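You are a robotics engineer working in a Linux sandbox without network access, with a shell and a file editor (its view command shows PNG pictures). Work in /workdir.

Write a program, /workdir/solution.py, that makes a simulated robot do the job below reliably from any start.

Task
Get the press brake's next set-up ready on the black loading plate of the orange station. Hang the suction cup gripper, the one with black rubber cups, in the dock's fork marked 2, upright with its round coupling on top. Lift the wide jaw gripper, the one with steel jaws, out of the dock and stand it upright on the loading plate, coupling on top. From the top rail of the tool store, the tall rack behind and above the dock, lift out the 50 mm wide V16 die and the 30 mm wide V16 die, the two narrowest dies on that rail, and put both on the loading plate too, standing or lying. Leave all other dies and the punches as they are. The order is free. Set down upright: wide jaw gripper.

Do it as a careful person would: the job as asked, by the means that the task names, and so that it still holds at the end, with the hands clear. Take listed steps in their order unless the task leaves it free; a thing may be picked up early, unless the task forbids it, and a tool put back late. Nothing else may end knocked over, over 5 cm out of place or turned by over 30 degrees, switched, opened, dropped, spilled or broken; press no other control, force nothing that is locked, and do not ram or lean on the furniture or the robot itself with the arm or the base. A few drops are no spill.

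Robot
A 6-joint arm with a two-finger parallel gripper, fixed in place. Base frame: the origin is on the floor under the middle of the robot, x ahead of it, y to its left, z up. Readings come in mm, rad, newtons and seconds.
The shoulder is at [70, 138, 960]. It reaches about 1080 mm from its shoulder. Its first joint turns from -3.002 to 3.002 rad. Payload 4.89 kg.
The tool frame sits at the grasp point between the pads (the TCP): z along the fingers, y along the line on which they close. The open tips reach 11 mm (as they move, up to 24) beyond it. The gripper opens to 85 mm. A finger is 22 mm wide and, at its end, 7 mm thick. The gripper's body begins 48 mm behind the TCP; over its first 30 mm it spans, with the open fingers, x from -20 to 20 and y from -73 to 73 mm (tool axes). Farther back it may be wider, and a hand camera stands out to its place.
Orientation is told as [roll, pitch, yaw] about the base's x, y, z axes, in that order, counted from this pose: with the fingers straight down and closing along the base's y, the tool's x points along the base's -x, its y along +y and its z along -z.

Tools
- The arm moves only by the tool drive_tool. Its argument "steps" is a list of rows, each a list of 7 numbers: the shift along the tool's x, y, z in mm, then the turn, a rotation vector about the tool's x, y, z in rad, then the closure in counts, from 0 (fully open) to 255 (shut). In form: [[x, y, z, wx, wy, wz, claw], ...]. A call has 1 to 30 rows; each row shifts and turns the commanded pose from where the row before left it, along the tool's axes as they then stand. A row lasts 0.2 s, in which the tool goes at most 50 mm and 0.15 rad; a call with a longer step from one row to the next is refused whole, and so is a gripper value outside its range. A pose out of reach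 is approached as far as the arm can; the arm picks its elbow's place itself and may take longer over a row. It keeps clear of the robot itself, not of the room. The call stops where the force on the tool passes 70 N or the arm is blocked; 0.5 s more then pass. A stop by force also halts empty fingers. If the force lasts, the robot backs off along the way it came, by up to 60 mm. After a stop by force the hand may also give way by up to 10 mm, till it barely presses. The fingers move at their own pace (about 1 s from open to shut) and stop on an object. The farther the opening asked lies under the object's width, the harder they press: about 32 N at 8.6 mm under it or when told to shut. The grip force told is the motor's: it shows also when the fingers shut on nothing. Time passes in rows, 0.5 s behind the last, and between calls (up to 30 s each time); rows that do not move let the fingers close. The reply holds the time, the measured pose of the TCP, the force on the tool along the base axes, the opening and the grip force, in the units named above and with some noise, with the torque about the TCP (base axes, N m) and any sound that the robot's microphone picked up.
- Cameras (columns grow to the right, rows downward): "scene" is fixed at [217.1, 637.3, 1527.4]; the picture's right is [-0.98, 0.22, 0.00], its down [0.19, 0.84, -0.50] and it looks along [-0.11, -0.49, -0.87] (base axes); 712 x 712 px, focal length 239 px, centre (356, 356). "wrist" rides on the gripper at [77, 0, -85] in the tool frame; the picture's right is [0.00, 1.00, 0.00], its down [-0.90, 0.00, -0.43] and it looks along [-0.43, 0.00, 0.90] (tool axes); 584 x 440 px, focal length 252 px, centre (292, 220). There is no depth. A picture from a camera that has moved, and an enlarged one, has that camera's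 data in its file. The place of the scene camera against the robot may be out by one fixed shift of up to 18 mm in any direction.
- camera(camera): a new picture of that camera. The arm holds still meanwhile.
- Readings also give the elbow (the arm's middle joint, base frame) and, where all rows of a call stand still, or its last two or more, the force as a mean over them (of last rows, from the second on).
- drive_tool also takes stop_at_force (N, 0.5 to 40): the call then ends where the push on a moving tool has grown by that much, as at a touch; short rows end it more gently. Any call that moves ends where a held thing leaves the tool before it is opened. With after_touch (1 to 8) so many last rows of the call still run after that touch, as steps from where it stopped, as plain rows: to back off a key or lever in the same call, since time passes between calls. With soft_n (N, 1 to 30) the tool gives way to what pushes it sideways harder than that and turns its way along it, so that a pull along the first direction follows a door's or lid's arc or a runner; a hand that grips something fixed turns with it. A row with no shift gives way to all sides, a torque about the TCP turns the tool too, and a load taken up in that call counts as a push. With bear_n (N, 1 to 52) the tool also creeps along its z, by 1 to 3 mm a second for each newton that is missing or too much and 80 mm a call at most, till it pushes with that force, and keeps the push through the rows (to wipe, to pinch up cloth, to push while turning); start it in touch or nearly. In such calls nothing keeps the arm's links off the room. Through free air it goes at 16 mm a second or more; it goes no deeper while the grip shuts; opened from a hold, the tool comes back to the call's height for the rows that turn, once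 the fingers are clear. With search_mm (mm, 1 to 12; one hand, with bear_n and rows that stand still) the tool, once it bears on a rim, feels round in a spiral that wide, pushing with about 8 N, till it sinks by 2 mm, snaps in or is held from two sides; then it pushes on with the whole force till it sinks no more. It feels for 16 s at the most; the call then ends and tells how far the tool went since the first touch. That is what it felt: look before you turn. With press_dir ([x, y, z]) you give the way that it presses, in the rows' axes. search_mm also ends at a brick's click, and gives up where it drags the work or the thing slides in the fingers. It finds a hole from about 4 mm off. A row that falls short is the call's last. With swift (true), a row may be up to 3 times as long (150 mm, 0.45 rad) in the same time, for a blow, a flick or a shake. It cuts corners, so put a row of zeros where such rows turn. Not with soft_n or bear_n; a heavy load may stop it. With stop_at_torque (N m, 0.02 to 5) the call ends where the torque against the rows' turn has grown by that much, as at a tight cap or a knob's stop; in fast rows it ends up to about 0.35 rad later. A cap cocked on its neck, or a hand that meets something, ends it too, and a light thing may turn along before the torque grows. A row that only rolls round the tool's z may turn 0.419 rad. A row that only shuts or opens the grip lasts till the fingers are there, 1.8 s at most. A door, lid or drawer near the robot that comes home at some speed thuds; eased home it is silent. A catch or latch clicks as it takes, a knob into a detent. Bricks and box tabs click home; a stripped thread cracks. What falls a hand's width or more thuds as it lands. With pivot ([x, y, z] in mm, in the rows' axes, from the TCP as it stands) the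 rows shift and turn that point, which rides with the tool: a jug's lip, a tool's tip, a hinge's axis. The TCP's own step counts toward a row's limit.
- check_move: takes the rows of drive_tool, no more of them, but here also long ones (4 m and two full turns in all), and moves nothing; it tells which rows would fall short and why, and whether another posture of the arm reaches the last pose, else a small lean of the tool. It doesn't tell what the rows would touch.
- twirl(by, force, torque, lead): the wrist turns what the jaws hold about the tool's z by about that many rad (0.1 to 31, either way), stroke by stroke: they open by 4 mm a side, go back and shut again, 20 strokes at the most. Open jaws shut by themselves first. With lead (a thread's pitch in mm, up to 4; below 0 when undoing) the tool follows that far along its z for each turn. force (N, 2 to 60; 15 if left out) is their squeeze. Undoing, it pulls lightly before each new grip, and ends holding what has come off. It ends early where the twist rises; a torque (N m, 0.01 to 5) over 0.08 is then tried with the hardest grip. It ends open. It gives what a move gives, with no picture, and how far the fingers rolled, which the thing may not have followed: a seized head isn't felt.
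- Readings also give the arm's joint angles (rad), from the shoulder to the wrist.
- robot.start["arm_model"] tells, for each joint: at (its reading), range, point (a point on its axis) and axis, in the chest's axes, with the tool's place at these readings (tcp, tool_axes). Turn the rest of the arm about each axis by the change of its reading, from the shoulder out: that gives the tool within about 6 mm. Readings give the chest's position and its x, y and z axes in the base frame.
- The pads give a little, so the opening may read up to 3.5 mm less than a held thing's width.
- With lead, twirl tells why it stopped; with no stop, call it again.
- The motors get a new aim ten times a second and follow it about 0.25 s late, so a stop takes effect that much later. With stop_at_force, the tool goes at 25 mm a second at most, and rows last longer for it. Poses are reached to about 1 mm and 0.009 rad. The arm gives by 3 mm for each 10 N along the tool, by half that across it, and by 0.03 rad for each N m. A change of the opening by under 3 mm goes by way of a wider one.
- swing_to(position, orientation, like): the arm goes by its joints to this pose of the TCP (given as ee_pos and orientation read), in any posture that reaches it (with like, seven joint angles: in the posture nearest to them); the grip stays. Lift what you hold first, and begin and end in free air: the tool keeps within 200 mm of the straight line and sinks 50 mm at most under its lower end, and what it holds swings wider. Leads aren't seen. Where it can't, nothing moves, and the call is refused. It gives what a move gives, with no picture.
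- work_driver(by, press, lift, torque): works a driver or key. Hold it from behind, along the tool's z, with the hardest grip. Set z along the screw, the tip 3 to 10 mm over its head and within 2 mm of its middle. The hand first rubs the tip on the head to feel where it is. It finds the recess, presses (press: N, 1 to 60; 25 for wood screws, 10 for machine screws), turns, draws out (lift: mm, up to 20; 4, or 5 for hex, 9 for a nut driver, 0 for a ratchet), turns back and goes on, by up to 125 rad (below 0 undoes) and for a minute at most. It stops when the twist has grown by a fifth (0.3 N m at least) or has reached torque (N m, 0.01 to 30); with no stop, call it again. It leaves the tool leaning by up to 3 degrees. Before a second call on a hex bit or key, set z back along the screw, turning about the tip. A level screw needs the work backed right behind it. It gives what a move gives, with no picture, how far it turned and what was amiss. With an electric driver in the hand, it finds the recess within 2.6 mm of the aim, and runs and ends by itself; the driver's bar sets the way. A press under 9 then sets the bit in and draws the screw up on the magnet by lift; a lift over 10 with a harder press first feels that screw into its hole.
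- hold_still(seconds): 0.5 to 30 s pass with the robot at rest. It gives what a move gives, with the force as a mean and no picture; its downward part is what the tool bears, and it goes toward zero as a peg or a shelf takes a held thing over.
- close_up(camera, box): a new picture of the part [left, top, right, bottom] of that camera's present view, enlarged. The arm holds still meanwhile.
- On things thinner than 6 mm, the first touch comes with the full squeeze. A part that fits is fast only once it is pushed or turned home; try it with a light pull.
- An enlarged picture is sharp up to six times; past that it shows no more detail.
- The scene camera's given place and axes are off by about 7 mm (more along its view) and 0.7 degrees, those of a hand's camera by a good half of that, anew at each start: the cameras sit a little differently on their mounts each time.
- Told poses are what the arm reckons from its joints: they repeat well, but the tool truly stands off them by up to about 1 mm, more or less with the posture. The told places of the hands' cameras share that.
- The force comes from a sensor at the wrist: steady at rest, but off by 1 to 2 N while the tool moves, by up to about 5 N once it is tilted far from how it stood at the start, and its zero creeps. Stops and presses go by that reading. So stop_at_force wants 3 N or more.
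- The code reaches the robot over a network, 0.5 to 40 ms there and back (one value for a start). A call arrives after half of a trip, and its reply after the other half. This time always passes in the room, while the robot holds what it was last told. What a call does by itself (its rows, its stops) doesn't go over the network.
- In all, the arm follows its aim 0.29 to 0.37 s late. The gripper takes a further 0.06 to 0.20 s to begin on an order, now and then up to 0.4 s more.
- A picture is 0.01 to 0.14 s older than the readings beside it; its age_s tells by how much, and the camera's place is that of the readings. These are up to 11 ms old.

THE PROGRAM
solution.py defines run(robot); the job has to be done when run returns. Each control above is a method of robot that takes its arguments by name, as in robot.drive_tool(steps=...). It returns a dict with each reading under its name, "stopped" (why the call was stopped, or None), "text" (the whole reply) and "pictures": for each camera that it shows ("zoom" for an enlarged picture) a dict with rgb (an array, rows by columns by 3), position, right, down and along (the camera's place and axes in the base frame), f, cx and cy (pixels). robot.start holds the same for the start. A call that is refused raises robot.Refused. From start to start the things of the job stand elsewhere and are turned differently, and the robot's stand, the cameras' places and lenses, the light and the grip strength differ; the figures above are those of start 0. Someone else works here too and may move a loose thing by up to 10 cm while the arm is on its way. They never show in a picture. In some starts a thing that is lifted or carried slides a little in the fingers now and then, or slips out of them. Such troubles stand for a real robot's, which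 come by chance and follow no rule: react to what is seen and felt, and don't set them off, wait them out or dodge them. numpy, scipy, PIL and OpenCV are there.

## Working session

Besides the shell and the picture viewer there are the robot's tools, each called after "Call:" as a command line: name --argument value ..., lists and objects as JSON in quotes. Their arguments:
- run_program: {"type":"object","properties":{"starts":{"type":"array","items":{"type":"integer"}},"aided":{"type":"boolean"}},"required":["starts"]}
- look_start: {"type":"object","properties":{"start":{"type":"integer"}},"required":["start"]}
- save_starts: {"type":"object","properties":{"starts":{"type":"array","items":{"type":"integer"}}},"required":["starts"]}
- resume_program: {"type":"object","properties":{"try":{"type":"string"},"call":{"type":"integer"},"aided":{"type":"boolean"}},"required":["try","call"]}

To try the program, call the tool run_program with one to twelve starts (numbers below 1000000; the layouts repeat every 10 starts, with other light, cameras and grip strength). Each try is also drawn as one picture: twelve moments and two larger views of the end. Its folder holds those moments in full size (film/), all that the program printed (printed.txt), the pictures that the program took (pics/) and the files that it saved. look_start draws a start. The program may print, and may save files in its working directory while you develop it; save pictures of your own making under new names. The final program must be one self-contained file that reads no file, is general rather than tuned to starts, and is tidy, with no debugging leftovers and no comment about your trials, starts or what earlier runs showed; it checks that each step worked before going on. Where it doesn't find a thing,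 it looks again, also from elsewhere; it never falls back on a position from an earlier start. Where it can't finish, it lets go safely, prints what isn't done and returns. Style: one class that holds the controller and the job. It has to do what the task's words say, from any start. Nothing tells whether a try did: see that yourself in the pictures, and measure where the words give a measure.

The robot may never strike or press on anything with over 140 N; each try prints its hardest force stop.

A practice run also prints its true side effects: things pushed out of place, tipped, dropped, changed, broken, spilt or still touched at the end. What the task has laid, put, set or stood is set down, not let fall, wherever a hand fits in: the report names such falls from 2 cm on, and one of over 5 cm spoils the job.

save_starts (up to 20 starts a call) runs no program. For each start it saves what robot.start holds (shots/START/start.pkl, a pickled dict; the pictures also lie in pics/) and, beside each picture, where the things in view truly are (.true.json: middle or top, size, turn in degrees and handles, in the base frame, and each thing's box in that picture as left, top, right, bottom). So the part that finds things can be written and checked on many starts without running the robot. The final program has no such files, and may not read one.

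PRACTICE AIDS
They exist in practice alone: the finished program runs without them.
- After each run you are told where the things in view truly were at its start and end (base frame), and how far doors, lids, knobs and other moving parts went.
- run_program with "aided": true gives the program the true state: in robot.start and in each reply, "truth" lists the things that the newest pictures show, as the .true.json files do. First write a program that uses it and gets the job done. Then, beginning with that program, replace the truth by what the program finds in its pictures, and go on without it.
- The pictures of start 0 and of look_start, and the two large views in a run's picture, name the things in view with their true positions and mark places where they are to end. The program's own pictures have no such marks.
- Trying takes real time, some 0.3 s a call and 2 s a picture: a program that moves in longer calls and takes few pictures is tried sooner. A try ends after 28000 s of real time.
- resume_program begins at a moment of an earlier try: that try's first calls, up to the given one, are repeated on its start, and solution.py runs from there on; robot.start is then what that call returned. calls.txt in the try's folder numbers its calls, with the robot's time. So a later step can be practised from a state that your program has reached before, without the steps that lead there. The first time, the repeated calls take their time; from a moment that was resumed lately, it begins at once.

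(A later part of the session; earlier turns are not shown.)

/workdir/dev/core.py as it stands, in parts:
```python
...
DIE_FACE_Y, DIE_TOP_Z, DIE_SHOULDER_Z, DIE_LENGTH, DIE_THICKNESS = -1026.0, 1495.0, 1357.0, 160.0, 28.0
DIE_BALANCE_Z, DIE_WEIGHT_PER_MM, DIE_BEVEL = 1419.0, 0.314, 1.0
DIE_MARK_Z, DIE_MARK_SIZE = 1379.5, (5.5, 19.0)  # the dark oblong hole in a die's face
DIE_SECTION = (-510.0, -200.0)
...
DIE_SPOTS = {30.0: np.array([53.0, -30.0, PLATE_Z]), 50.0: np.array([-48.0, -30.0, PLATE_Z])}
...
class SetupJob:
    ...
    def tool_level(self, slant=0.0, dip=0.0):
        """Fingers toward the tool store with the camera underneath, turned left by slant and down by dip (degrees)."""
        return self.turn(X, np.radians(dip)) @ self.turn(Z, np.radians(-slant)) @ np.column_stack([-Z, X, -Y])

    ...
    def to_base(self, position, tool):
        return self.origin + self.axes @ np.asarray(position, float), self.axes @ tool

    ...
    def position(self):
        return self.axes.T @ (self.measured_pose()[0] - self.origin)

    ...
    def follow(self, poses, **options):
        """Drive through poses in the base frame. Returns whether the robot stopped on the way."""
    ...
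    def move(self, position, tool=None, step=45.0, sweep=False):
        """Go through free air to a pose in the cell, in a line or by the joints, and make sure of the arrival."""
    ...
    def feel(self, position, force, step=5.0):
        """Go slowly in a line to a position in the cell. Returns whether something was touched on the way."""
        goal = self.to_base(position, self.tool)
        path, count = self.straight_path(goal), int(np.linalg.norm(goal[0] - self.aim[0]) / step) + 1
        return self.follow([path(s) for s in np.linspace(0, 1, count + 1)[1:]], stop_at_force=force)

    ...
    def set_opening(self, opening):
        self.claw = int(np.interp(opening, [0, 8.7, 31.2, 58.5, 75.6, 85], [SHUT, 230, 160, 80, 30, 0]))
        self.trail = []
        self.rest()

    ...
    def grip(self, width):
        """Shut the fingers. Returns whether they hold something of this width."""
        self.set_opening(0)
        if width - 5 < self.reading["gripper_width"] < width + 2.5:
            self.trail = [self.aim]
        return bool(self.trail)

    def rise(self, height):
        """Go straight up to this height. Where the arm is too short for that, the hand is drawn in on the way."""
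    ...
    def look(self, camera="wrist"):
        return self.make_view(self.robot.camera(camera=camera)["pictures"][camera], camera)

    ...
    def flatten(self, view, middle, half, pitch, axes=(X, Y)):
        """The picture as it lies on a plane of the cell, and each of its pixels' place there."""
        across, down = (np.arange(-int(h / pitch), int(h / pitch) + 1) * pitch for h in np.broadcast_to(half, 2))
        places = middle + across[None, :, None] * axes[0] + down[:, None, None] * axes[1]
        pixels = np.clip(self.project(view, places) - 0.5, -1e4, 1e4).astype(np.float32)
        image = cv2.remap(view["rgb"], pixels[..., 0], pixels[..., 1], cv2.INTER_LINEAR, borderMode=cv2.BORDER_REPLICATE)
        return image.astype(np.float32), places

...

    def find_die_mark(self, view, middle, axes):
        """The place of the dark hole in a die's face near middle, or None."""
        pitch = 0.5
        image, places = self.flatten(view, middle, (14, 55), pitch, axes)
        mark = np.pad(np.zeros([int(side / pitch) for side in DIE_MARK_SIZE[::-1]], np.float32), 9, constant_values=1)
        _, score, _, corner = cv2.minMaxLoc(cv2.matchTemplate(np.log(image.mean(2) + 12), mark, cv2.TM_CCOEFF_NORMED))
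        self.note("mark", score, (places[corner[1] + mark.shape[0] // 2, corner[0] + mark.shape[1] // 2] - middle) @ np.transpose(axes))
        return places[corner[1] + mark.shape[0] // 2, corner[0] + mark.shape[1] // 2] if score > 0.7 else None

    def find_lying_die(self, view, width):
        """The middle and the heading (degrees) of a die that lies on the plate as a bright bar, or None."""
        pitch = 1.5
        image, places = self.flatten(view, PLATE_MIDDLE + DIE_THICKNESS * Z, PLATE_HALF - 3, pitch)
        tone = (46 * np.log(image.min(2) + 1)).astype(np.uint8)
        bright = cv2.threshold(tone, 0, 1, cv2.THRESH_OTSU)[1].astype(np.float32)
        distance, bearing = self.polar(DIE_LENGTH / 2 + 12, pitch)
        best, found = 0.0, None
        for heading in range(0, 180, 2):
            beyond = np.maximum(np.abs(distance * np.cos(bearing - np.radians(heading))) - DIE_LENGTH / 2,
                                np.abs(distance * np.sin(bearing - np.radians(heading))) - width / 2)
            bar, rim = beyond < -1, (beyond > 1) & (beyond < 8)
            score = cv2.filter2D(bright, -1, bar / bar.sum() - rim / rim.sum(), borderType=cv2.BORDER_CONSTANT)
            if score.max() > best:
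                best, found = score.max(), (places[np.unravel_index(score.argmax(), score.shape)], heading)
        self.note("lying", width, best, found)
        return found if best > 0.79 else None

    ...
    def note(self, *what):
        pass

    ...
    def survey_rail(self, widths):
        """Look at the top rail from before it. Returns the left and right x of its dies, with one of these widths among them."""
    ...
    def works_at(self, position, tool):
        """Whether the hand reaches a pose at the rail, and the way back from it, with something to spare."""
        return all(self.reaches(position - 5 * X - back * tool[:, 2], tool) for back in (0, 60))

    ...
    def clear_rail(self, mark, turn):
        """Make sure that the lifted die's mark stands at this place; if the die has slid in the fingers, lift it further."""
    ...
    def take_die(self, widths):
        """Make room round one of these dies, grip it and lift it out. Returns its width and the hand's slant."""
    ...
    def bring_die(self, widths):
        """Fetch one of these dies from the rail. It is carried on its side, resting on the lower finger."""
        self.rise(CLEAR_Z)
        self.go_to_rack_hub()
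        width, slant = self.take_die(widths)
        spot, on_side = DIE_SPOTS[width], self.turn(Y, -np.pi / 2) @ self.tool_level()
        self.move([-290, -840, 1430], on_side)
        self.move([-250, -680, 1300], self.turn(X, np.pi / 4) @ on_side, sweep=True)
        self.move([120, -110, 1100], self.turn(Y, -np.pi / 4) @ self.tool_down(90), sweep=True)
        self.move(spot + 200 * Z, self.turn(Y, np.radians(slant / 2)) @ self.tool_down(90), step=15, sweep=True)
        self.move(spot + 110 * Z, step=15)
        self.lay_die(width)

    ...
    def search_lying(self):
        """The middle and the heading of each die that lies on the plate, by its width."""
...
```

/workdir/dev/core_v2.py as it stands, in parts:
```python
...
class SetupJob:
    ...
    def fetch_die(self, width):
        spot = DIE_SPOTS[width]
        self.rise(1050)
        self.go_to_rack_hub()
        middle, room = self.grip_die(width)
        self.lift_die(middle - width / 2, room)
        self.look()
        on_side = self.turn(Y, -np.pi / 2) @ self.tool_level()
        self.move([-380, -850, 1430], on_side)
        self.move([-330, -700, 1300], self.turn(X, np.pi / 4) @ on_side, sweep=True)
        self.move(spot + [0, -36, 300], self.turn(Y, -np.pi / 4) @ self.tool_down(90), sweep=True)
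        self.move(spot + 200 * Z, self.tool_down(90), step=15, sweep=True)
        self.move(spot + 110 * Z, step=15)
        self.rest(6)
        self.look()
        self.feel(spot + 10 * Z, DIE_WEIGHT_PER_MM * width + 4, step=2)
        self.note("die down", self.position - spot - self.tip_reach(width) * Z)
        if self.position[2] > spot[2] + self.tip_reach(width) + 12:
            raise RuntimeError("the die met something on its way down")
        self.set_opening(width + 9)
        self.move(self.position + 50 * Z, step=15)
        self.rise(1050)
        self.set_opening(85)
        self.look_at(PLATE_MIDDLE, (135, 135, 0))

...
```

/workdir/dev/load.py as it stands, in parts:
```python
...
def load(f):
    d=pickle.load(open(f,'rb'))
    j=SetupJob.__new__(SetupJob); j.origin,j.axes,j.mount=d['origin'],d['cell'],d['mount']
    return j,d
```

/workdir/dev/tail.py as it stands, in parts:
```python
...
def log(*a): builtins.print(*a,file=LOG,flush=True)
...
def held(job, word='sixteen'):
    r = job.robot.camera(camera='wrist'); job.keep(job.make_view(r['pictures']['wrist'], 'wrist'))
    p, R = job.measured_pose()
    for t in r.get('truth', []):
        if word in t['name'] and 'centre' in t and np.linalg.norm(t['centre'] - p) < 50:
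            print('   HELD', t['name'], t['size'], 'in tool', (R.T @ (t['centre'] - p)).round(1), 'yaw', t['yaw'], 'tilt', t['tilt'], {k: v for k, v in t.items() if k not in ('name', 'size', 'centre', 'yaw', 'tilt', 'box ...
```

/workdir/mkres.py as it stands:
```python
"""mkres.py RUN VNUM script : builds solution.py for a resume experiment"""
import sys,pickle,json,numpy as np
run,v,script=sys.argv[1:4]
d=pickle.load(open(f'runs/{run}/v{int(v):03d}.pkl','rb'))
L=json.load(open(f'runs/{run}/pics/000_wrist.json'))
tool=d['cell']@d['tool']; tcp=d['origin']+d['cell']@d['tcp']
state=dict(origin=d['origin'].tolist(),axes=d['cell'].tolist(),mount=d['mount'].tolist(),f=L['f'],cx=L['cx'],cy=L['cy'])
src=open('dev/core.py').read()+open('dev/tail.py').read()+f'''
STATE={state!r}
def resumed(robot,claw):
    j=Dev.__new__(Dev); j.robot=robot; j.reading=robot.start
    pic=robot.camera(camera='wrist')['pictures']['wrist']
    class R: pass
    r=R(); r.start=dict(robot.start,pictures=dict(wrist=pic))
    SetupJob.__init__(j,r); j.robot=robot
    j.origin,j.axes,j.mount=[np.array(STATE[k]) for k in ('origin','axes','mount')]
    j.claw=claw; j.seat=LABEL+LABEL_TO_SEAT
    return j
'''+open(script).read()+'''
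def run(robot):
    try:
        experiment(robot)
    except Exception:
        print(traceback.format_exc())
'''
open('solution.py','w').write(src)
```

Call:
resume_program --try "046_start73" --call 86 --aided true

```text
start 73: the program ran to its end; ended at 343 s after 98 calls; force stops 0; side effects: none; picture: runs/074_start73/film.png
truly, at the start (base frame, mm): suction cup gripper middle [132.0, 542.0, 867.0], turned -132.0 degrees; second gripper fork top [372.0, -168.0, 668.0], turned -135.0 degrees; wide jaw gripper middle [479.0, -62.0, 735.0], turned -135.0 degrees; vee-sixteen die middle [583.0, -449.0, 1415.0], turned -135.0 degrees
truly, at the end (base frame, mm): suction cup gripper middle [373.0, -168.0, 735.0], turned 168.0 degrees; black loading plate top [99.0, 537.0, 800.0], turned -135.0 degrees; vee-sixteen die middle [69.0, 499.0, 814.0], turned -135.0 degrees; vee-sixteen die middle [144.0, 572.0, 814.0], turned -135.0 degrees; thickness feeler arm middle [89.0, 677.0, 808.0], turned to -0.0 degrees (shut 0.0, open 40.0)
truly, parts that move: thickness feeler arm turns from 0 (shut) to 40 (open) degrees: -0 at the start, -0 to -0 on the way, -0 at the end; tool lift slides from 0 (shut) to 420 (open) mm: -0 at the start, -0 to -0 on the way, -0 at the end
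   HELD vee-sixteen die [30.0, 28.0, 160.0] in tool [24.3 -0.5 12. ] yaw -135.0 tilt 87 {'foot_top_z': [880.0, 915.0]}
   HELD vee-sixteen die [30.0, 28.0, 160.0] in tool [24.6 -0.3 15.1] yaw -135.0 tilt 82 {'foot_top_z': [809.0, 859.0]}
   HELD vee-sixteen die [50.0, 28.0, 160.0] in tool [18.2 -0.4 34.5] yaw -135.0 tilt 38 {'foot_top_z': [805.0, 947.0]}
   HELD vee-sixteen die [50.0, 28.0, 160.0] in tool [24.7 -0.2 23.1] yaw -135.0 tilt 75 {'foot_top_z': [795.0, 864.0]}
{50.0: (array([-48.5, -13.5, 828. ]), 90), 30.0: (array([ 56.5, -15. , 828. ]), 90)}
```

```bash
cd /workdir && d=$(ls -d runs/* | tail -1); grep -n "mark\|lift_die\|clear_rail\|SLIP\|die down" $d/log.txt | cut -c1-200
```

```text
9: 158.3 lift_die/take_die/bring_die                [ -457.9 -1027.4  1470.5] e [-1.8  1.6 -0.1] F [-1.8 -0.1 -6.9] T [0.47 0.1  0.23] w 29.9 20.7  
11:    mark 0.92 [-3.  1.]
12: 160.8 move/lift_die                              [-458.7 -966.5 1470.7] e [-0.8  0.9  0.2] F [-1.4 -0.1 -6.7] T [0.49 0.08 0.19] w 29.9 20.8  
24:    die down [ 57.03 -30.3  827.03]
54: 273.2 lift_die/take_die/bring_die                [ -427.7 -1031.   1471.2] e [-1.   1.4 -1.2] F [ -2.   -0.1 -13.4] T [0.45 0.18 0.25] w 49.9 21.2  
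56:    mark 0.93 [-3.   0.5]
57: 275.7 move/lift_die                              [-429.  -970.1 1469.7] e [-1.3  1.  -1.5] F [ -1.4  -0.3 -12.7] T [0.54 0.17 0.19] w 49.9 21.3  
58: 276.9 rest/move/lift_die                         [-429.  -970.1 1469.6] e [-1.3  1.  -1.6] F [ -1.2  -0.2 -12.6] T [0.53 0.16 0.17] w 49.9 20.8  
59: 278.6 move/lift_die                              [-427.8 -971.2 1471.3] e [-0.1 -0.2  0.1] F [ -1.3   0.1 -13.1] T [0.47 0.18 0.18] w 49.9 20.9  
77:    die down [-47.97 -30.38 831.03]
```

```bash
cd /workdir && ls -d runs/* | tail -3 && sed -n '/def clear_rail/,/def lay_die/p' dev/core.py && sed -n 1,14p runs/074_start73/log.txt | cut -c1-190
```

```text
runs/072_start95
runs/073_start95
runs/074_start73
    def clear_rail(self, mark, turn):
        """Make sure that the lifted die's mark stands at this place; if the die has slid in the fingers, lift it further."""
        for _ in range(4):
            seen = self.find_die_mark(self.look(), mark, (turn @ X, turn @ Z))
            lack = 6.0 if seen is None else mark[2] - seen[2]
            if lack < 3:
                return
            if self.feel(self.position + lack * Z, 30):
                break
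        raise RuntimeError("the die was not seen clear of the rail")

    def lift_die(self, middle, width, room):
        """Tip the gripped die over its left shoulder, so that it leans on the lower finger, and lift it off the rail."""
        grasp, tool = self.position, self.tool
        pivot = np.array([middle - width / 2, grasp[1], DIE_SHOULDER_Z])
        for lean in np.arcsin(np.clip((room - 15) / (DIE_TOP_Z - DIE_SHOULDER_Z), 0, 0.57)) * np.array([1, 0.5, 0]):
            turns = [self.turn(Y, -angle) for angle in np.linspace(0, lean, int(lean / 0.03) + 1)]
            path = [(pivot + turn @ (grasp - pivot), turn @ tool) for turn in turns]
            path += [(path[-1][0] + rise * Z, path[-1][1]) for rise in np.linspace(0, 36, 13)[1:]]
            if lean == 0 or self.works_at(*path[-1]):
                break
        if self.follow([self.to_base(*pose) for pose in path[1:]], stop_at_force=30):
            raise RuntimeError("the die did not come out of the rail")
        self.clear_rail(path[-1][0] + turns[-1] @ ([middle, DIE_FACE_Y, DIE_MARK_Z] - grasp), turns[-1])
        self.move(self.position - 60 * self.tool[:, 2], step=15)

    def take_die(self, widths):
        """Make room round one of these dies, grip it and lift it out. Returns its width and the hand's slant."""
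        for _ in range(10):
            dies = self.survey_rail(widths)
            index, width, slant, shift = self.plan_grip(dies, widths)
            left, right = dies[index]
            room = left - (dies[index - 1][1] if index else DIE_SECTION[0])
            self.note("plan", width, slant, shift, room, np.round(dies, 1).tolist())
            if index and room - shift < LEAST_GAP:
                self.push_die(left - room, room, FINGER_GAP + shift - room)
            elif shift:
                self.push_die(right, dies[index + 1][0] - right, shift)
            else:
                grasp, tool, opening = self.die_grasp(width, (left + right) / 2, slant)
                self.set_opening(opening + 9)
                self.move(grasp - 50 * tool[:, 2], tool, sweep=True)
                if not self.feel(grasp, 5) and self.grip(opening):
                    self.lift_die((left + right) / 2, width, 0 if slant else room)
                    return width, slant
                self.set_opening(opening + 9)
                self.move(self.position - 60 * tool[:, 2], step=15)
        raise RuntimeError("no die could be gripped")

    def lay_die(self, width):
 139.6 move/go_to_rack_hub                        [-249.9 -660.1 1249.6] e [ 0.1 -0.1 -0.4] F [0.  0.  0.1] T [-0.    0.01  0.  ] w 85.3 0.1  
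 143.7 move/survey_rail                           [-385.8 -899.1 1459.8] e [-0.8  0.9 -0.2] F [-1.2 -0.2  2.6] T [0.39 0.02 0.14] w 85.3 0.0  
  pic 1 wrist 335
    plan 30.0 0.0 0.0 77.88 [[-432.1, -402.2], [-381.5, -331.5], [-328.5, -228.5], [-225.5, -199.0]]
 145.6 rest/set_opening/take_die                  [-385.8 -899.2 1459.7] e [-0.8  0.8 -0.3] F [-1.5 -0.2  2.4] T [0.36 0.02 0.19] w 40.0 0.0  
 147.7 move/take_die                              [-418.6 -979.9 1436.4] e [-1.4  0.8 -0.6] F [-1.6  0.1  2.6] T [0.4  0.03 0.22] w 40.0 0.0  
 150.6 feel/take_die/bring_die                    [ -419.2 -1029.1  1436.7] e [-2.   1.6 -0.3] F [-1.6  0.2  2.5] T [0.37 0.04 0.22] w 40.0 0.2  
 152.2 rest/set_opening/grip                      [ -418.1 -1029.   1437. ] e [-0.9  1.7  0. ] F [0.6 1.3 2.2] T [ 0.33 -0.04  0.27] w 29.9 21.0  
 158.3 lift_die/take_die/bring_die                [ -457.9 -1027.4  1470.5] e [-1.8  1.6 -0.1] F [-1.8 -0.1 -6.9] T [0.47 0.1  0.23] w 29.9 20.7  
  pic 2 wrist 252
    mark 0.92 [-3.  1.]
 160.8 move/lift_die                              [-458.7 -966.5 1470.7] e [-0.8  0.9  0.2] F [-1.4 -0.1 -6.7] T [0.49 0.08 0.19] w 29.9 20.8  
 165.4 move/bring_die                             [-290.5 -838.8 1429.8] e [-0.5  1.2 -0.2] F [-1.8  0.2 -6.8] T [0.45 0.2  0.24] w 29.9 21.0  
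 169.2 move/bring_die                             [-249.3 -679.2 1299.9] e [ 0.7  0.8 -0.1] F [-0.4  0.2 -7.9] T [0.2  0.14 0.05] w 29.9 20.9  
```

```bash
cd /workdir && cat > dev/x6.py <<'EOF'
def experiment(robot):
    j=resumed(robot,0)
    def lift(middle,width,room):
        grasp,tool=j.position,j.tool
        print('grasp',grasp.round(1))
        j.feel(grasp+30*Z,30,step=3)
        for aside in (0,-3,-2,-1.5,-1,-0.5,0.5,1,1.5,2,3,0):
            j.move(grasp+28*Z+aside*Y,step=10)
            y=j.position[1]-grasp[1]
            j.feel(grasp+aside*Y+12*Z,4,step=1)
            print(aside,round(y,1),(j.position-grasp).round(1),j.reading['gripper_width'])
        held(j)
        j.feel(grasp-5*Z,13,step=2); print((j.position-grasp).round(1))
        j.set_opening(width+10)
        raise SystemExit
    j.lift_die=lift
    try: j.bring_die([30.0])
    except SystemExit: pass
EOF
python mkres.py 046_start73 18 dev/x6.py
```

```text
(no output)
```

Call:
resume_program --try "046_start73" --call 86 --aided true

```text
start 73: the program ran to its end; ended at 233 s after 45 calls; force stops 0; side effects: top die is still touched; picture: runs/075_start73/film.png
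truly, at the start (base frame, mm): suction cup gripper middle [132.0, 542.0, 867.0], turned -132.0 degrees; second gripper fork top [372.0, -168.0, 668.0], turned -135.0 degrees; wide jaw gripper middle [479.0, -62.0, 735.0], turned -135.0 degrees; vee-sixteen die middle [583.0, -449.0, 1415.0], turned -135.0 degrees
truly, at the end (base frame, mm): suction cup gripper middle [373.0, -168.0, 735.0], turned 168.0 degrees; wide jaw gripper middle [479.0, -62.0, 735.0], turned -135.0 degrees; black loading plate top [99.0, 537.0, 800.0], turned -135.0 degrees; vee-sixteen die middle [583.0, -449.0, 1415.0], turned -135.0 degrees; vee-sixteen die middle [518.0, -471.0, 1423.0], turned -135.0 degrees; vee-sixteen die middle [638.0, -394.0, 1415.0], turned -135.0 degrees; gooseneck punch middle [428.0, -588.0, 1415.0], turned -135.0 degrees; vee-sixteen die middle [711.0, -322.0, 1415.0], turned -135.0 degrees; vee-twenty die middle [541.0, -491.0, 1151.0], turned -135.0 degrees; vee-twenty die middle [559.0, -473.0, 1151.0], turned -135.0 degrees; vee-twenty die middle [520.0, -513.0, 1151.0], turned -135.0 degrees; vee-twenty die middle [502.0, -530.0, 1151.0], turned -135.0 degrees; vee-twenty die middle [584.0, -449.0, 1151.0], turned -135.0 degrees; vee-twenty die middle [639.0, -394.0, 1151.0], turned -135.0 degrees; vee-twenty die middle [711.0, -321.0, 1151.0], turned -135.0 degrees; tool lift middle [314.0, -587.0, 1129.0], slid to -0.0 (shut 0.0, open 420.0)
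truly, parts that move: tool lift slides from 0 (shut) to 420 (open) mm: -0 at the start, -0 to -0 on the way, -0 at the end
grasp [ -417.6 -1030.   1419.3]
0 0.7 [-1.2  0.5 13.1] 29.9
-3 -3.0 [ 0.6 -2.3 20.1] 29.9
-2 -2.7 [-0.2 -2.3 20.3] 29.9
-1.5 -1.6 [ 0.2 -1.3 19.2] 29.9
-1 -1.9 [-0.1 -1.3 19.1] 29.9
-0.5 -0.8 [-0.4 -0.7 13. ] 29.9
0.5 -0.0 [ 0.1 -0.4 13.9] 29.9
1 1.0 [-0.   0.4 12.8] 29.9
1.5 0.8 [-0.   1.3 12.8] 29.9
2 1.6 [ 0.4  1.6 14.2] 29.9
3 2.7 [-0.   3.1 12.3] 29.9
0 0.2 [ 0.4  0.6 20.5] 29.9
   HELD vee-sixteen die [30.0, 28.0, 160.0] in tool [ 4.9  0.5 10.1] yaw -135.0 tilt 2 {'foot_top_z': [1354.0, 1515.0]}
[ 0.4  1.6 20.3]
```

```bash
cd /workdir && python - <<'EOF'
s=open('dev/core.py').read()
def rep(a,b,n=1):
    global s
    assert s.count(a)==n,(a,s.count(a))
    s=s.replace(a,b)
def cut(a,b,new):
    global s
    i,k=s.index(a),s.index(b); s=s[:i]+new+s[k:]
cut('    def find_die_mark(','    def find_lying_die(','''    def find_die_mark(self, view, middle, axes):
        """The place of the dark hole in a die's face near middle, or None."""
        pitch = 0.5
        image, places = self.flatten(view, middle, (16, 55), pitch, axes)
        mark = np.pad(np.zeros([int(side / pitch) for side in DIE_MARK_SIZE], np.float32), 9, constant_values=1)
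        _, score, _, corner = cv2.minMaxLoc(cv2.matchTemplate(np.log(image.mean(2) + 12), mark, cv2.TM_CCOEFF_NORMED))
        self.note("mark", score, (places[corner[1] + mark.shape[0] // 2, corner[0] + mark.shape[1] // 2] - middle) @ np.transpose(axes))
        return places[corner[1] + mark.shape[0] // 2, corner[0] + mark.shape[1] // 2] if score > 0.7 else None

''')
rep("DIE_MARK_Z, DIE_MARK_SIZE = 1379.5, (5.5, 19.0)","DIE_MARK_Z, DIE_MARK_SIZE = 1379.5, (19.0, 5.5)")
rep("DIE_BALANCE_Z, DIE_WEIGHT_PER_MM, DIE_BEVEL = 1419.0, 0.314, 1.0","DIE_BALANCE_Z, DIE_WEIGHT_PER_MM, DIE_BEVEL, DIE_TANG = 1419.0, 0.314, 1.0, 22.0")
cut('    def clear_rail(','    def take_die(','''    def tip_off_rail(self, edge, room):
        """Tip the gripped die over its left shoulder, so that it leans on the lower finger, and lift it off the rail."""
        grasp, tool = self.position, self.tool
        pivot = np.array([edge, grasp[1], DIE_SHOULDER_Z])
        for lean in np.arcsin(np.clip((room - 15) / (DIE_TOP_Z - DIE_SHOULDER_Z), 0, 0.57)) * np.array([1, 0.5, 0]):
            turns = [self.turn(Y, -angle) for angle in np.linspace(0, lean, int(lean / 0.03) + 1)]
            path = [(pivot + turn @ (grasp - pivot), turn @ tool) for turn in turns]
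            path += [(path[-1][0] + rise * Z, path[-1][1]) for rise in np.linspace(0, DIE_TANG + 16, 13)[1:]]
            if lean == 0 or self.works_at(*path[-1]):
                break
        if self.follow([self.to_base(*pose) for pose in path[1:]], stop_at_force=30):
            raise RuntimeError("the die did not come out of the rail")

    def leave_rail(self):
        """Draw the lifted die out of the tool store and turn it on its side, so that it rests on the lower finger."""
        self.move(self.position - 60 * self.tool[:, 2], step=15)
        self.move([-290, -840, 1430], self.turn(Y, -np.pi / 2) @ self.tool_level())

    def return_die(self, grasp, tool, width):
        """Feel for the rail's slot and lower the held die into it, till the TCP is at grasp. Returns whether it went in."""
        for aside in (0, 2, -2, 4, -4):
            self.move(grasp + aside * Y + (DIE_TANG + 8) * Z, tool, step=10)
            self.feel(grasp + aside * Y + 10 * Z, 4, step=1.0)
            self.note("probe", aside, self.position - grasp)
            if self.position[2] < grasp[2] + DIE_TANG - 7:
                self.feel(self.position - 20 * Z, DIE_WEIGHT_PER_MM * width + 2, step=2)
                self.note("seated", self.position - grasp)
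                if self.position[2] < grasp[2] + 4:
                    return True
            self.feel([*self.position[:2], grasp[2] + DIE_TANG + 12], 30)
        return False

    def lift_die(self, middle, width, room, slant):
        """Take the gripped die out. If it slides off balance in the fingers, stand it back in the rail and return False."""
        grasp, tool = self.position, self.tool
        allowed = 6 if slant else 10

        def slide():
            turn = self.tool @ tool.T
            mark = self.position + turn @ ([middle, DIE_FACE_Y, DIE_MARK_Z] - grasp)
            seen = self.find_die_mark(self.look(), mark, (turn @ X, turn @ Z))
            return 0.0 if seen is None else (mark - seen) @ turn @ Z

        self.tip_off_rail(middle - width / 2, 0 if slant else room)
        lifted, leaning = self.position, self.tool
        if slide() < allowed:
            self.leave_rail()
            if slide() < allowed:
                return True
            self.move(lifted - 60 * leaning[:, 2], leaning)
            self.rise(lifted[2] + slide())
            self.feel(self.position + 60 * leaning[:, 2], 10)
        if self.return_die(grasp + slide() * Z, tool, width):
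            return False
        self.leave_rail()
        return True

''')
rep('''                if not self.feel(grasp, 5) and self.grip(opening):
                    self.lift_die((left + right) / 2, width, 0 if slant else room)
                    return width, slant
''','''                if not self.feel(grasp, 5) and self.grip(opening) and self.lift_die((left + right) / 2, width, room, slant):
                    return width, slant
''')
rep('''        for _ in range(10):
            dies = self.survey_rail(widths)''','''        for _ in range(14):
            dies = self.survey_rail(widths)''')
rep('''        spot, on_side = DIE_SPOTS[width], self.turn(Y, -np.pi / 2) @ self.tool_level()
        self.move([-290, -840, 1430], on_side)
        self.move([-250, -680, 1300], self.turn(X, np.pi / 4) @ on_side, sweep=True)
''','''        spot = DIE_SPOTS[width]
        self.move([-250, -680, 1300], self.turn(X, np.pi / 4) @ self.tool, sweep=True)
''')
open('dev/core.py','w').write(s)
EOF
cat > dev/x7.py <<'EOF'
def experiment(robot):
    # put-back practice: the slide check is made to fail once at the rail and once after turning, for each die
    j=resumed(robot,0)
    real=j.find_die_mark
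    for widths in ([30.0,50.0],[30.0,50.0]):
        script=[14,0, 0,14,0,0]
        def fake(view,middle,axes):
            seen=real(view,middle,axes)
            return seen-axes[1]*(script.pop(0) if script else 0) if seen is not None else None
        j.find_die_mark=fake
        j.bring_die(widths)
    print(j.search_lying())
EOF
python mkres.py 046_start73 18 dev/x7.py
```

```text
(no output)
```

Call:
resume_program --try "046_start73" --call 86 --aided true

```text
start 73: the program ran to its end; ended at 426 s after 151 calls; force stops 0; side effects: top die on the floor; top die was dropped, not set down; vee-sixteen die was let fall 135 cm into its place; picture: runs/076_start73/film.png
truly, at the start (base frame, mm): suction cup gripper middle [132.0, 542.0, 867.0], turned -132.0 degrees; second gripper fork top [372.0, -168.0, 668.0], turned -135.0 degrees; wide jaw gripper middle [479.0, -62.0, 735.0], turned -135.0 degrees; vee-sixteen die middle [583.0, -449.0, 1415.0], turned -135.0 degrees
truly, at the end (base frame, mm): suction cup gripper middle [373.0, -168.0, 735.0], turned 168.0 degrees; wide jaw gripper middle [479.0, -62.0, 735.0], turned -135.0 degrees; black loading plate top [99.0, 537.0, 800.0], turned -135.0 degrees; vee-sixteen die middle [155.0, 559.0, 814.0], turned -135.0 degrees; vee-sixteen die middle [638.0, -395.0, 1415.0], turned -135.0 degrees; vee-sixteen die middle [711.0, -322.0, 1415.0], turned -135.0 degrees; gooseneck punch middle [428.0, -588.0, 1415.0], turned -135.0 degrees; vee-twenty die middle [584.0, -449.0, 1151.0], turned -135.0 degrees; vee-twenty die middle [559.0, -473.0, 1151.0], turned -135.0 degrees; vee-twenty die middle [541.0, -491.0, 1151.0], turned -135.0 degrees; vee-twenty die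 middle [639.0, -394.0, 1151.0], turned -135.0 degrees; gooseneck punch middle [356.0, -661.0, 1415.0], turned -135.0 degrees; vee-twenty die middle [520.0, -513.0, 1151.0], turned -135.0 degrees; vee-twenty die middle [502.0, -530.0, 1151.0], turned -135.0 degrees; vee-twenty die middle [486.0, -547.0, 1151.0], turned -135.0 degrees; vee-twenty die middle [711.0, -321.0, 1151.0], turned -135.0 degrees
truly, parts that move: tool lift slides from 0 (shut) to 420 (open) mm: -0 at the start, -0 to -0 on the way, -0 at the end; thickness feeler arm turns from 0 (shut) to 40 (open) degrees: -0 at the start, -0 to -0 on the way, -0 at the end
414.8 rest/set_opening/take_die [ -376. -1042.  1413.] None thud, thud
Traceback (most recent call last):
  File "solution.py", line 1172, in run
    experiment(robot)
    ~~~~~~~~~~^^^^^^^
  File "solution.py", line 1167, in experiment
    j.bring_die(widths)
    ~~~~~~~~~~~^^^^^^^^
  File "solution.py", line 983, in bring_die
    width, slant = self.take_die(widths)
                   ~~~~~~~~~~~~~^^^^^^^^
  File "solution.py", line 949, in take_die
    dies = self.survey_rail(widths)
  File "solution.py", line 829, in survey_rail
    raise RuntimeError("the dies were not found on the top rail")
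RuntimeError: the dies were not found on the top rail
```

```bash
cd /workdir && d=$(ls -d runs/* | tail -1); grep -n "mark\|probe\|seated\|SLIP\|die down\|plan" $d/log.txt | cut -c1-160; grep -n "go_to_rack_hub" runs/065_start95/log.txt | cut -c1-80; grep -n " 13[0-9]\.[0-9] s \| 12[0-9]\.[0-9] s " runs/065_start95/calls.txt | tr '\n' ' '
```

```text
4:    plan 30.0 0.0 0.0 77.88 [[-432.1, -402.2], [-381.6, -331.5], [-328.6, -228.5], [-225.5, -199.0]]
11:    mark 0.95 [-1.5 -0. ]
13:    mark 0.96 [-1.5 -0. ]
18:    probe 0 [-0.5   0.35  8.4 ]
20:    seated [0.57 0.42 0.3 ]
25:    plan 30.0 0.0 0.0 76.88 [[-433.1, -403.2], [-381.4, -331.5], [-328.5, -228.5], [-225.5, -199.0]]
32:    mark 0.95 [-0.5  0.5]
36:    mark 0.73 [-0.5  1.5]
39:    mark 0.94 [-0.5 -0. ]
42:    mark 0.96 [-0.5 -0. ]
45:    probe 0 [ 0.57 -0.14  8.3 ]
47:    seated [1.27 0.42 0.  ]
52:    plan 30.0 0.0 0.0 77.5 [[-432.5, -402.8], [-381.6, -331.6], [-328.8, -228.8], [-225.8, -199.0]]
59:    mark 0.96 [-0.5  0. ]
63:    mark 0.75 [-0.  2.]
73:    die down [ 55.34 -29.59 824.13]
85:    plan 50.0 0.0 19.0 128.62 [[-381.4, -331.5], [-328.5, -228.5], [-225.5, -199.0]]
98:    plan 50.0 0.0 0.0 108.0 [[-402.0, -352.0], [-328.6, -228.5], [-225.5, -199.0]]
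105:    mark 0.93 [-0.5  1. ]
107:    mark 0.93 [-0.5  1. ]
112:    probe 0 [ 0.14  0.   13.5 ]
114:    seated [ 0.57  1.56 12.8 ]
119:    probe 2 [-0.28  0.42 13.5 ]
121:    seated [-0.35  1.77 13.  ]
125:    probe -2 [ 0.42 -2.97 13.6 ]
127:    seated [ 0.42 -1.84 12.8 ]
131:    probe 4 [-0.07  2.47 13.4 ]
133:    seated [ 0.07  4.03 13.  ]
137:    probe -4 [-0.71 -5.8  11.1 ]
139:    seated [ 0.14 -7.5  -5.2 ]
87: 134.2 move/go_to_rack_hub                        [-249.9 -661.2 1250. ] e [ 
174: 339.7 move/go_to_rack_hub                        [-249.7 -660.7 1250.6] e [
83:83 122.8 s drive_tool 84:84 122.8 s close_up 85:85 123.3 s check_move 86:86 126.8 s drive_tool 87:87 126.8 s close_up 88:88 127.3 s check_move 89:89 129.0 s drive_tool 90:90 134.2 s drive_tool 91:91 134.3 s check_move 92:92 134.3 s check_move 93:93 138.8 s drive_tool 94:94 138.8 s close_up 95:95 138.8 s check_move 96:96 138.9 s check_move 97:97 138.9 s check_move 98:98 139.0 s check_move 99:99 139.0 s check_move 100:100 139.1 s check_move 101:101 139.1 s check_move 102:102 139.1 s check_move 103:103 139.2 s check_move 
```

```bash
cd /workdir && sed -n 12,22p runs/076_start73/log.txt | cut -c1-175; echo; sed -n 98,143p runs/076_start73/log.txt | cut -c1-175; grep -n " 3[67][0-9]\.[0-9] s " runs/076_start73/calls.txt | tr '\n' ' '
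```

```text
  pic 3 wrist 252
    mark 0.96 [-1.5 -0. ]
 162.9 move/return_die                            [ -420.3 -1028.6  1448.4] e [-2.4  0.8 -0.8] F [-1.9  0.1 -6.7] T [0.47 0.03 0.26] w 29.9 21.2  
 164.2 rest/move/return_die                       [ -420.3 -1028.6  1448.4] e [-2.4  0.8 -0.8] F [-2.  -0.1 -6.4] T [0.51 0.03 0.28] w 29.9 20.7  
 165.8 move/return_die                            [ -418.  -1029.3  1448.9] e [-0.1  0.2 -0.3] F [-1.9  0.4 -6.3] T [0.53 0.02 0.26] w 29.9 20.7  
 170.7 feel/return_die/lift_die                   [ -418.4 -1029.1  1427.6] e [-0.5  0.4 -1.6] F [-1.6 -0.1 -6.2] T [0.55 0.03 0.22] w 29.9 21.2  
    probe 0 [-0.5   0.35  8.4 ]
 172.9 feel/return_die/lift_die                   [ -417.4 -1029.1  1419.5] e [0. 0. 0.] F [-1.3  0.1 -1.3] T [0.54 0.07 0.26] w 29.9 20.4 stopped in row 8: the force on the t
    seated [0.57 0.42 0.3 ]
 174.8 rest/set_opening/take_die                  [ -417.4 -1029.1  1419.5] e [-0.1 -0.1  0. ] F [-1.6 -0.   2.8] T [0.42 0.03 0.22] w 39.7 0.1  
 177.0 move/take_die                              [-417.6 -969.2 1419.4] e [-0.2 -0.1 -0.1] F [-1.6 -0.3  3. ] T [0.46 0.01 0.21] w 39.7 0.2  

    plan 50.0 0.0 0.0 108.0 [[-402.0, -352.0], [-328.6, -228.5], [-225.5, -199.0]]
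 341.4 rest/set_opening/take_die                  [-385.2 -901.  1459.2] e [-0.2 -1.  -0.8] F [-1.7 -0.3  2.5] T [0.37 0.01 0.22] w 59.2 0.2  
 343.4 move/take_die                              [-378.  -984.7 1418.1] e [-1.  -1.3 -0.9] F [-1.9  0.4  2.9] T [0.42 0.03 0.27] w 59.2 0.1  
 346.1 feel/take_die/bring_die                    [ -378.1 -1034.4  1418.8] e [-1.1 -0.9 -0.2] F [-1.9  0.4  2.5] T [0.37 0.04 0.25] w 59.2 0.0  
 347.8 rest/set_opening/grip                      [ -376.5 -1034.3  1418.9] e [ 0.5 -0.9 -0.1] F [1.9 2.5 2.4] T [0.37 0.04 0.29] w 49.9 21.0  
 356.4 tip_off_rail/lift_die/take_die             [ -417.3 -1035.5  1459.2] e [-0.9 -1.2 -1.2] F [ -1.9   0.2 -13.1] T [0.44 0.03 0.24] w 49.9 20.7  
  pic 14 wrist 252
    mark 0.93 [-0.5  1. ]
  pic 15 wrist 252
    mark 0.93 [-0.5  1. ]
 362.1 move/return_die                            [ -378.  -1035.9  1446.8] e [-1.5 -1.6 -1.1] F [ -2.3  -0.  -13. ] T [0.49 0.03 0.31] w 49.9 20.8  
 363.4 rest/move/return_die                       [ -378.  -1035.9  1446.8] e [-1.5 -1.6 -1.1] F [ -2.2   0.2 -13. ] T [0.49 0.03 0.29] w 49.9 20.5  
 365.1 move/return_die                            [ -376.3 -1033.8  1447.9] e [ 0.2  0.5 -0. ] F [ -2.2  -0.2 -13.3] T [0.45 0.02 0.3 ] w 49.9 20.6  
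 369.6 feel/return_die/lift_die                   [ -376.3 -1034.3  1431.4] e [0. 0. 0.] F [ -1.9   0.4 -11.6] T [0.53 0.08 0.22] w 49.9 20.6 stopped in row 20: the force on t
    probe 0 [ 0.14  0.   13.5 ]
 371.2 feel/return_die/lift_die                   [ -375.9 -1032.7  1430.7] e [0. 0. 0.] F [-2.6  1.1 -5.1] T [0.3  0.18 0.22] w 49.9 20.7 stopped in row 6: the force on the t
    seated [ 0.57  1.56 12.8 ]
 372.9 feel/return_die/lift_die                   [ -376.7 -1034.2  1450.9] e [-0.8 -1.5 -1. ] F [ -2.2   0.2 -13.2] T [0.47 0.03 0.28] w 49.9 20.7  
 374.6 move/return_die                            [ -376.6 -1034.   1446.7] e [-0.1 -1.7 -1.2] F [ -2.1   0.3 -12.6] T [0.56 0.04 0.29] w 49.9 21.3  
 375.8 rest/move/return_die                       [ -376.9 -1033.9  1446.8] e [-0.4 -1.6 -1.1] F [ -1.7   0.3 -12.5] T [0.57 0.04 0.23] w 49.9 20.5  
 380.3 feel/return_die/lift_die                   [ -376.8 -1033.9  1431.4] e [0. 0. 0.] F [ -1.3   0.4 -11. ] T [0.53 0.05 0.2 ] w 49.9 20.7 stopped in row 20: the force on t
    probe 2 [-0.28  0.42 13.5 ]
 381.9 feel/return_die/lift_die                   [ -376.8 -1032.5  1430.9] e [0. 0. 0.] F [-2.5  1.2 -5.3] T [ 0.35 -0.04  0.25] w 49.9 21.1 stopped in row 6: the force on th
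    seated [-0.35  1.77 13.  ]
 383.6 feel/return_die/lift_die                   [ -376.7 -1033.6  1450.6] e [ 0.1 -1.1 -1.3] F [ -1.5   0.1 -13.2] T [0.47 0.01 0.2 ] w 49.9 20.8  
 385.3 move/return_die                            [ -376.5 -1037.7  1447.3] e [ 0.  -1.4 -0.6] F [ -1.6   0.2 -12.9] T [0.52 0.04 0.21] w 49.9 20.7  
 389.7 feel/return_die/lift_die                   [ -376.1 -1037.3  1431.5] e [0. 0. 0.] F [ -1.8   0.7 -10.3] T [0.54 0.1  0.21] w 49.9 20.9 stopped in row 20: the force on t
    probe -2 [ 0.42 -2.97 13.6 ]
 391.5 feel/return_die/lift_die                   [ -376.1 -1036.1  1430.7] e [0. 0. 0.] F [-0.3  2.1 -3.5] T [0.4  0.16 0.23] w 49.9 20.9 stopped in row 6: the force on the t
    seated [ 0.42 -1.84 12.8 ]
 393.1 feel/return_die/lift_die                   [ -376.8 -1037.4  1450.8] e [-0.7 -1.3 -1.1] F [ -1.5  -0.1 -13.4] T [0.44 0.01 0.2 ] w 49.9 21.1  
 394.8 move/return_die                            [ -376.9 -1031.5  1447.2] e [-0.4 -1.2 -0.7] F [ -1.8   0.1 -13.5] T [0.43 0.02 0.25] w 49.9 20.4  
 399.2 feel/return_die/lift_die                   [ -376.6 -1031.8  1431.3] e [0. 0. 0.] F [ -1.3   1.  -10.6] T [0.52 0.08 0.16] w 49.9 21.2 stopped in row 19: the force on t
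    probe 4 [-0.07  2.47 13.4 ]
 401.0 feel/return_die/lift_die                   [ -376.4 -1030.3  1430.9] e [0. 0. 0.] F [-0.6  1.9 -3.8] T [0.4  0.16 0.26] w 49.9 20.6 stopped in row 6: the force on the t
    seated [ 0.07  4.03 13.  ]
 402.6 feel/return_die/lift_die                   [ -376.6 -1031.5  1450.5] e [-0.1 -1.3 -1.4] F [ -1.7  -0.  -13.2] T [0.48 0.03 0.21] w 49.9 20.9  
 404.3 move/return_die                            [ -376.6 -1039.4  1447. ] e [-0.1 -1.1 -0.9] F [ -1.5   0.4 -12.5] T [0.57 0.03 0.2 ] w 49.9 20.9  
 408.8 feel/return_die/lift_die                   [ -377.2 -1040.1  1429. ] e [0. 0. 0.] F [ -2.2  -0.6 -12.3] T [0.52 0.04 0.25] w 49.9 20.9 stopped in row 20: the force on t
    probe -4 [-0.71 -5.8  11.1 ]
 412.0 feel/return_die/lift_die                   [ -376.3 -1041.8  1412.7] e [0. 0. 0.] F [ -1.8  -4.7 -10.6] T [0.3  0.08 0.33] w 49.9 20.8 stopped in row 11: the force on t
    seated [ 0.14 -7.5  -5.2 ]
 414.8 rest/set_opening/take_die                  [ -376.3 -1042.   1412.6] e [ 0.1 -0.2 -0.1] F [-1.5  0.4  2.9] T [0.42 0.04 0.2 ] w 58.9 0.1  thud, thud
 417.0 move/take_die                              [-376.4 -979.6 1412.4] e [-0.1  2.4 -0.2] F [-1.6 -0.1  2.5] T [0.37 0.01 0.21] w 58.9 0.0  
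 418.3 rest/move/take_die                         [-376.5 -979.7 1412.4] e [-0.2  2.3 -0.2] F [-1.8 -0.2  2.8] T [0.42 0.02 0.24] w 58.9 0.1  
 420.0 move/take_die                              [-376.8 -981.8 1412.4] e [-0.5  0.2 -0.2] F [-1.9  0.1  2.5] T [0.39 0.02 0.24] w 58.9 0.0  
203:203 362.1 s drive_tool 204:204 363.4 s drive_tool 205:205 365.1 s drive_tool 206:206 369.6 s drive_tool 207:207 371.2 s drive_tool 208:208 372.9 s drive_tool 209:209 374.6 s drive_tool 210:210 375.8 s drive_tool 
```

```bash
cd /workdir && cat > dev/x8.py <<'EOF'
def experiment(robot):
    j=resumed(robot,255)
    held(j)
    j.feel(j.position-22*Z,6,step=1); print(j.position); held(j)
EOF
python mkres.py 046_start73 18 dev/x8.py
```

```text
(no output)
```

Call:
resume_program --try "076_start73" --call 205 --aided true

```text
start 73: the program ran to its end; ended at 370 s after 4 calls; force stops 0; side effects: top die is still touched; picture: runs/077_start73/film.png
truly, at the start (base frame, mm): suction cup gripper middle [132.0, 542.0, 867.0], turned -132.0 degrees; second gripper fork top [372.0, -168.0, 668.0], turned -135.0 degrees; wide jaw gripper middle [479.0, -62.0, 735.0], turned -135.0 degrees; vee-sixteen die middle [583.0, -449.0, 1415.0], turned -135.0 degrees
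truly, at the end (base frame, mm): suction cup gripper middle [373.0, -168.0, 735.0], turned 168.0 degrees; wide jaw gripper middle [479.0, -62.0, 735.0], turned -135.0 degrees; black loading plate top [99.0, 537.0, 800.0], turned -135.0 degrees; vee-sixteen die middle [571.0, -467.0, 1413.0], turned -135.0 degrees; vee-sixteen die middle [155.0, 559.0, 814.0], turned -135.0 degrees; vee-sixteen die middle [638.0, -395.0, 1415.0], turned -135.0 degrees; gooseneck punch middle [428.0, -588.0, 1415.0], turned -135.0 degrees; vee-sixteen die middle [711.0, -322.0, 1415.0], turned -135.0 degrees; vee-twenty die middle [559.0, -473.0, 1151.0], turned -135.0 degrees; vee-twenty die middle [584.0, -449.0, 1151.0], turned -135.0 degrees; vee-twenty die middle [541.0, -491.0, 1151.0], turned -135.0 degrees; vee-twenty die middle [520.0, -513.0, 1151.0], turned -135.0 degrees; vee-twenty die middle [639.0, -394.0, 1151.0], turned -135.0 degrees; vee-twenty die middle [711.0, -321.0, 1151.0], turned -135.0 degrees; tool lift middle [314.0, -587.0, 1129.0], slid to -0.0 (shut 0.0, open 420.0)
truly, parts that move: tool lift slides from 0 (shut) to 420 (open) mm: -0 at the start, -0 to -0 on the way, -0 at the end; thickness feeler arm turns from 0 (shut) to 40 (open) degrees: -0 at the start, -0 to -0 on the way, -0 at the end
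   HELD vee-sixteen die [50.0, 28.0, 160.0] in tool [18.2  0.2  9.9] yaw -135.0 tilt 33 {'foot_top_z': [1355.0, 1504.0]}
[ -376.2  -1034.    1431.13]
   HELD vee-sixteen die [50.0, 28.0, 160.0] in tool [18.2  0.4  9.6] yaw -135.0 tilt 33 {'foot_top_z': [1338.0, 1488.0]}
```

```bash
cd /workdir && d=$(ls -d runs/* | tail -1); python - $d <<'EOF'
import sys,pickle,numpy as np
from PIL import Image
fs=['runs/076_start73/v003.pkl','runs/076_start73/v014.pkl',sys.argv[1]+'/v001.pkl',sys.argv[1]+'/v002.pkl','runs/076_start73/v005.pkl','runs/076_start73/v006.pkl']
o=Image.new('RGB',(584*2,440*3))
for i,f in enumerate(fs):
    a=pickle.load(open(f,'rb'))['rgb']/255.
    o.paste(Image.fromarray((a**0.5*255).astype('uint8')),(584*(i%2),440*(i//2)))
o.save('v/a.png')
EOF
```

```text
(no output)
```

View /workdir/v/a.png

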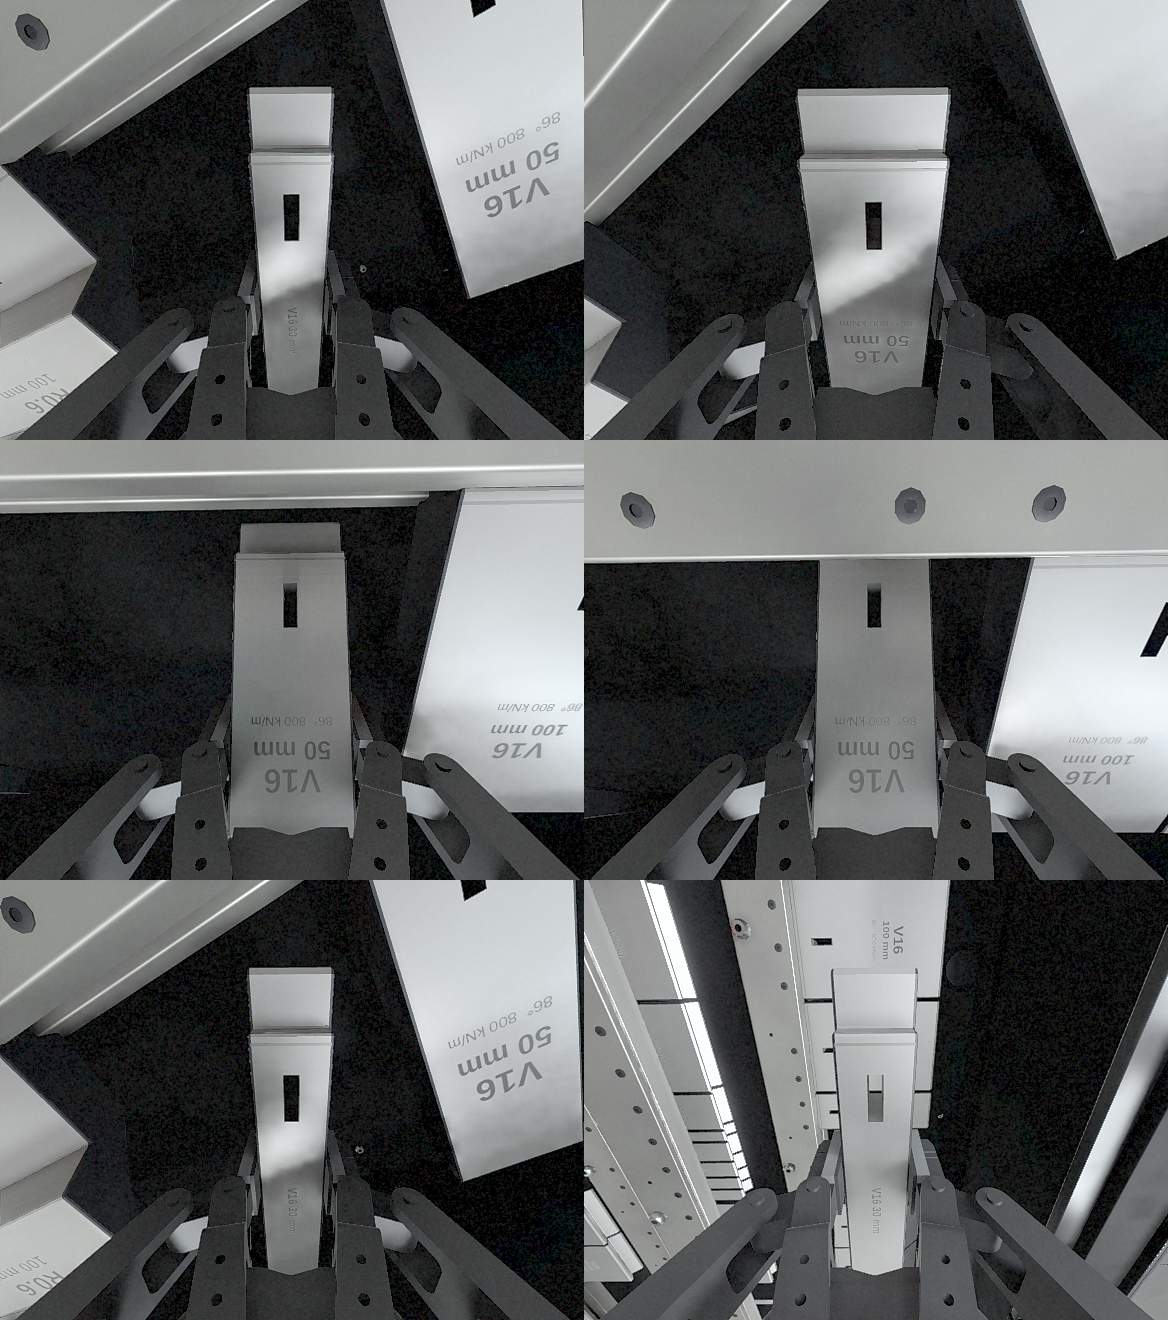

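```bash
cd /workdir && cat > dev/x8.py <<'EOF'
def experiment(robot):
    j=resumed(robot,255)
    held(j)
    p=j.position; t=j.tool
    j.move(p+[0,70,10],step=10); held(j)
    for a in (25,15,8,0,0,0):
        j.move(p+[30,70,10],j.turn(Y,-np.radians(a))@j.tool_level(),step=10); robot.hold_still(seconds=2); print(a); held(j)
EOF
python mkres.py 046_start73 18 dev/x8.py; sed -n 196,204p runs/076_start73/calls.txt
```

```text
196 347.8 s drive_tool
197 347.8 s check_move
198 347.8 s check_move
199 354.5 s drive_tool
200 356.4 s drive_tool
201 356.4 s camera
202 356.5 s camera
203 362.1 s drive_tool
204 363.4 s drive_tool
```

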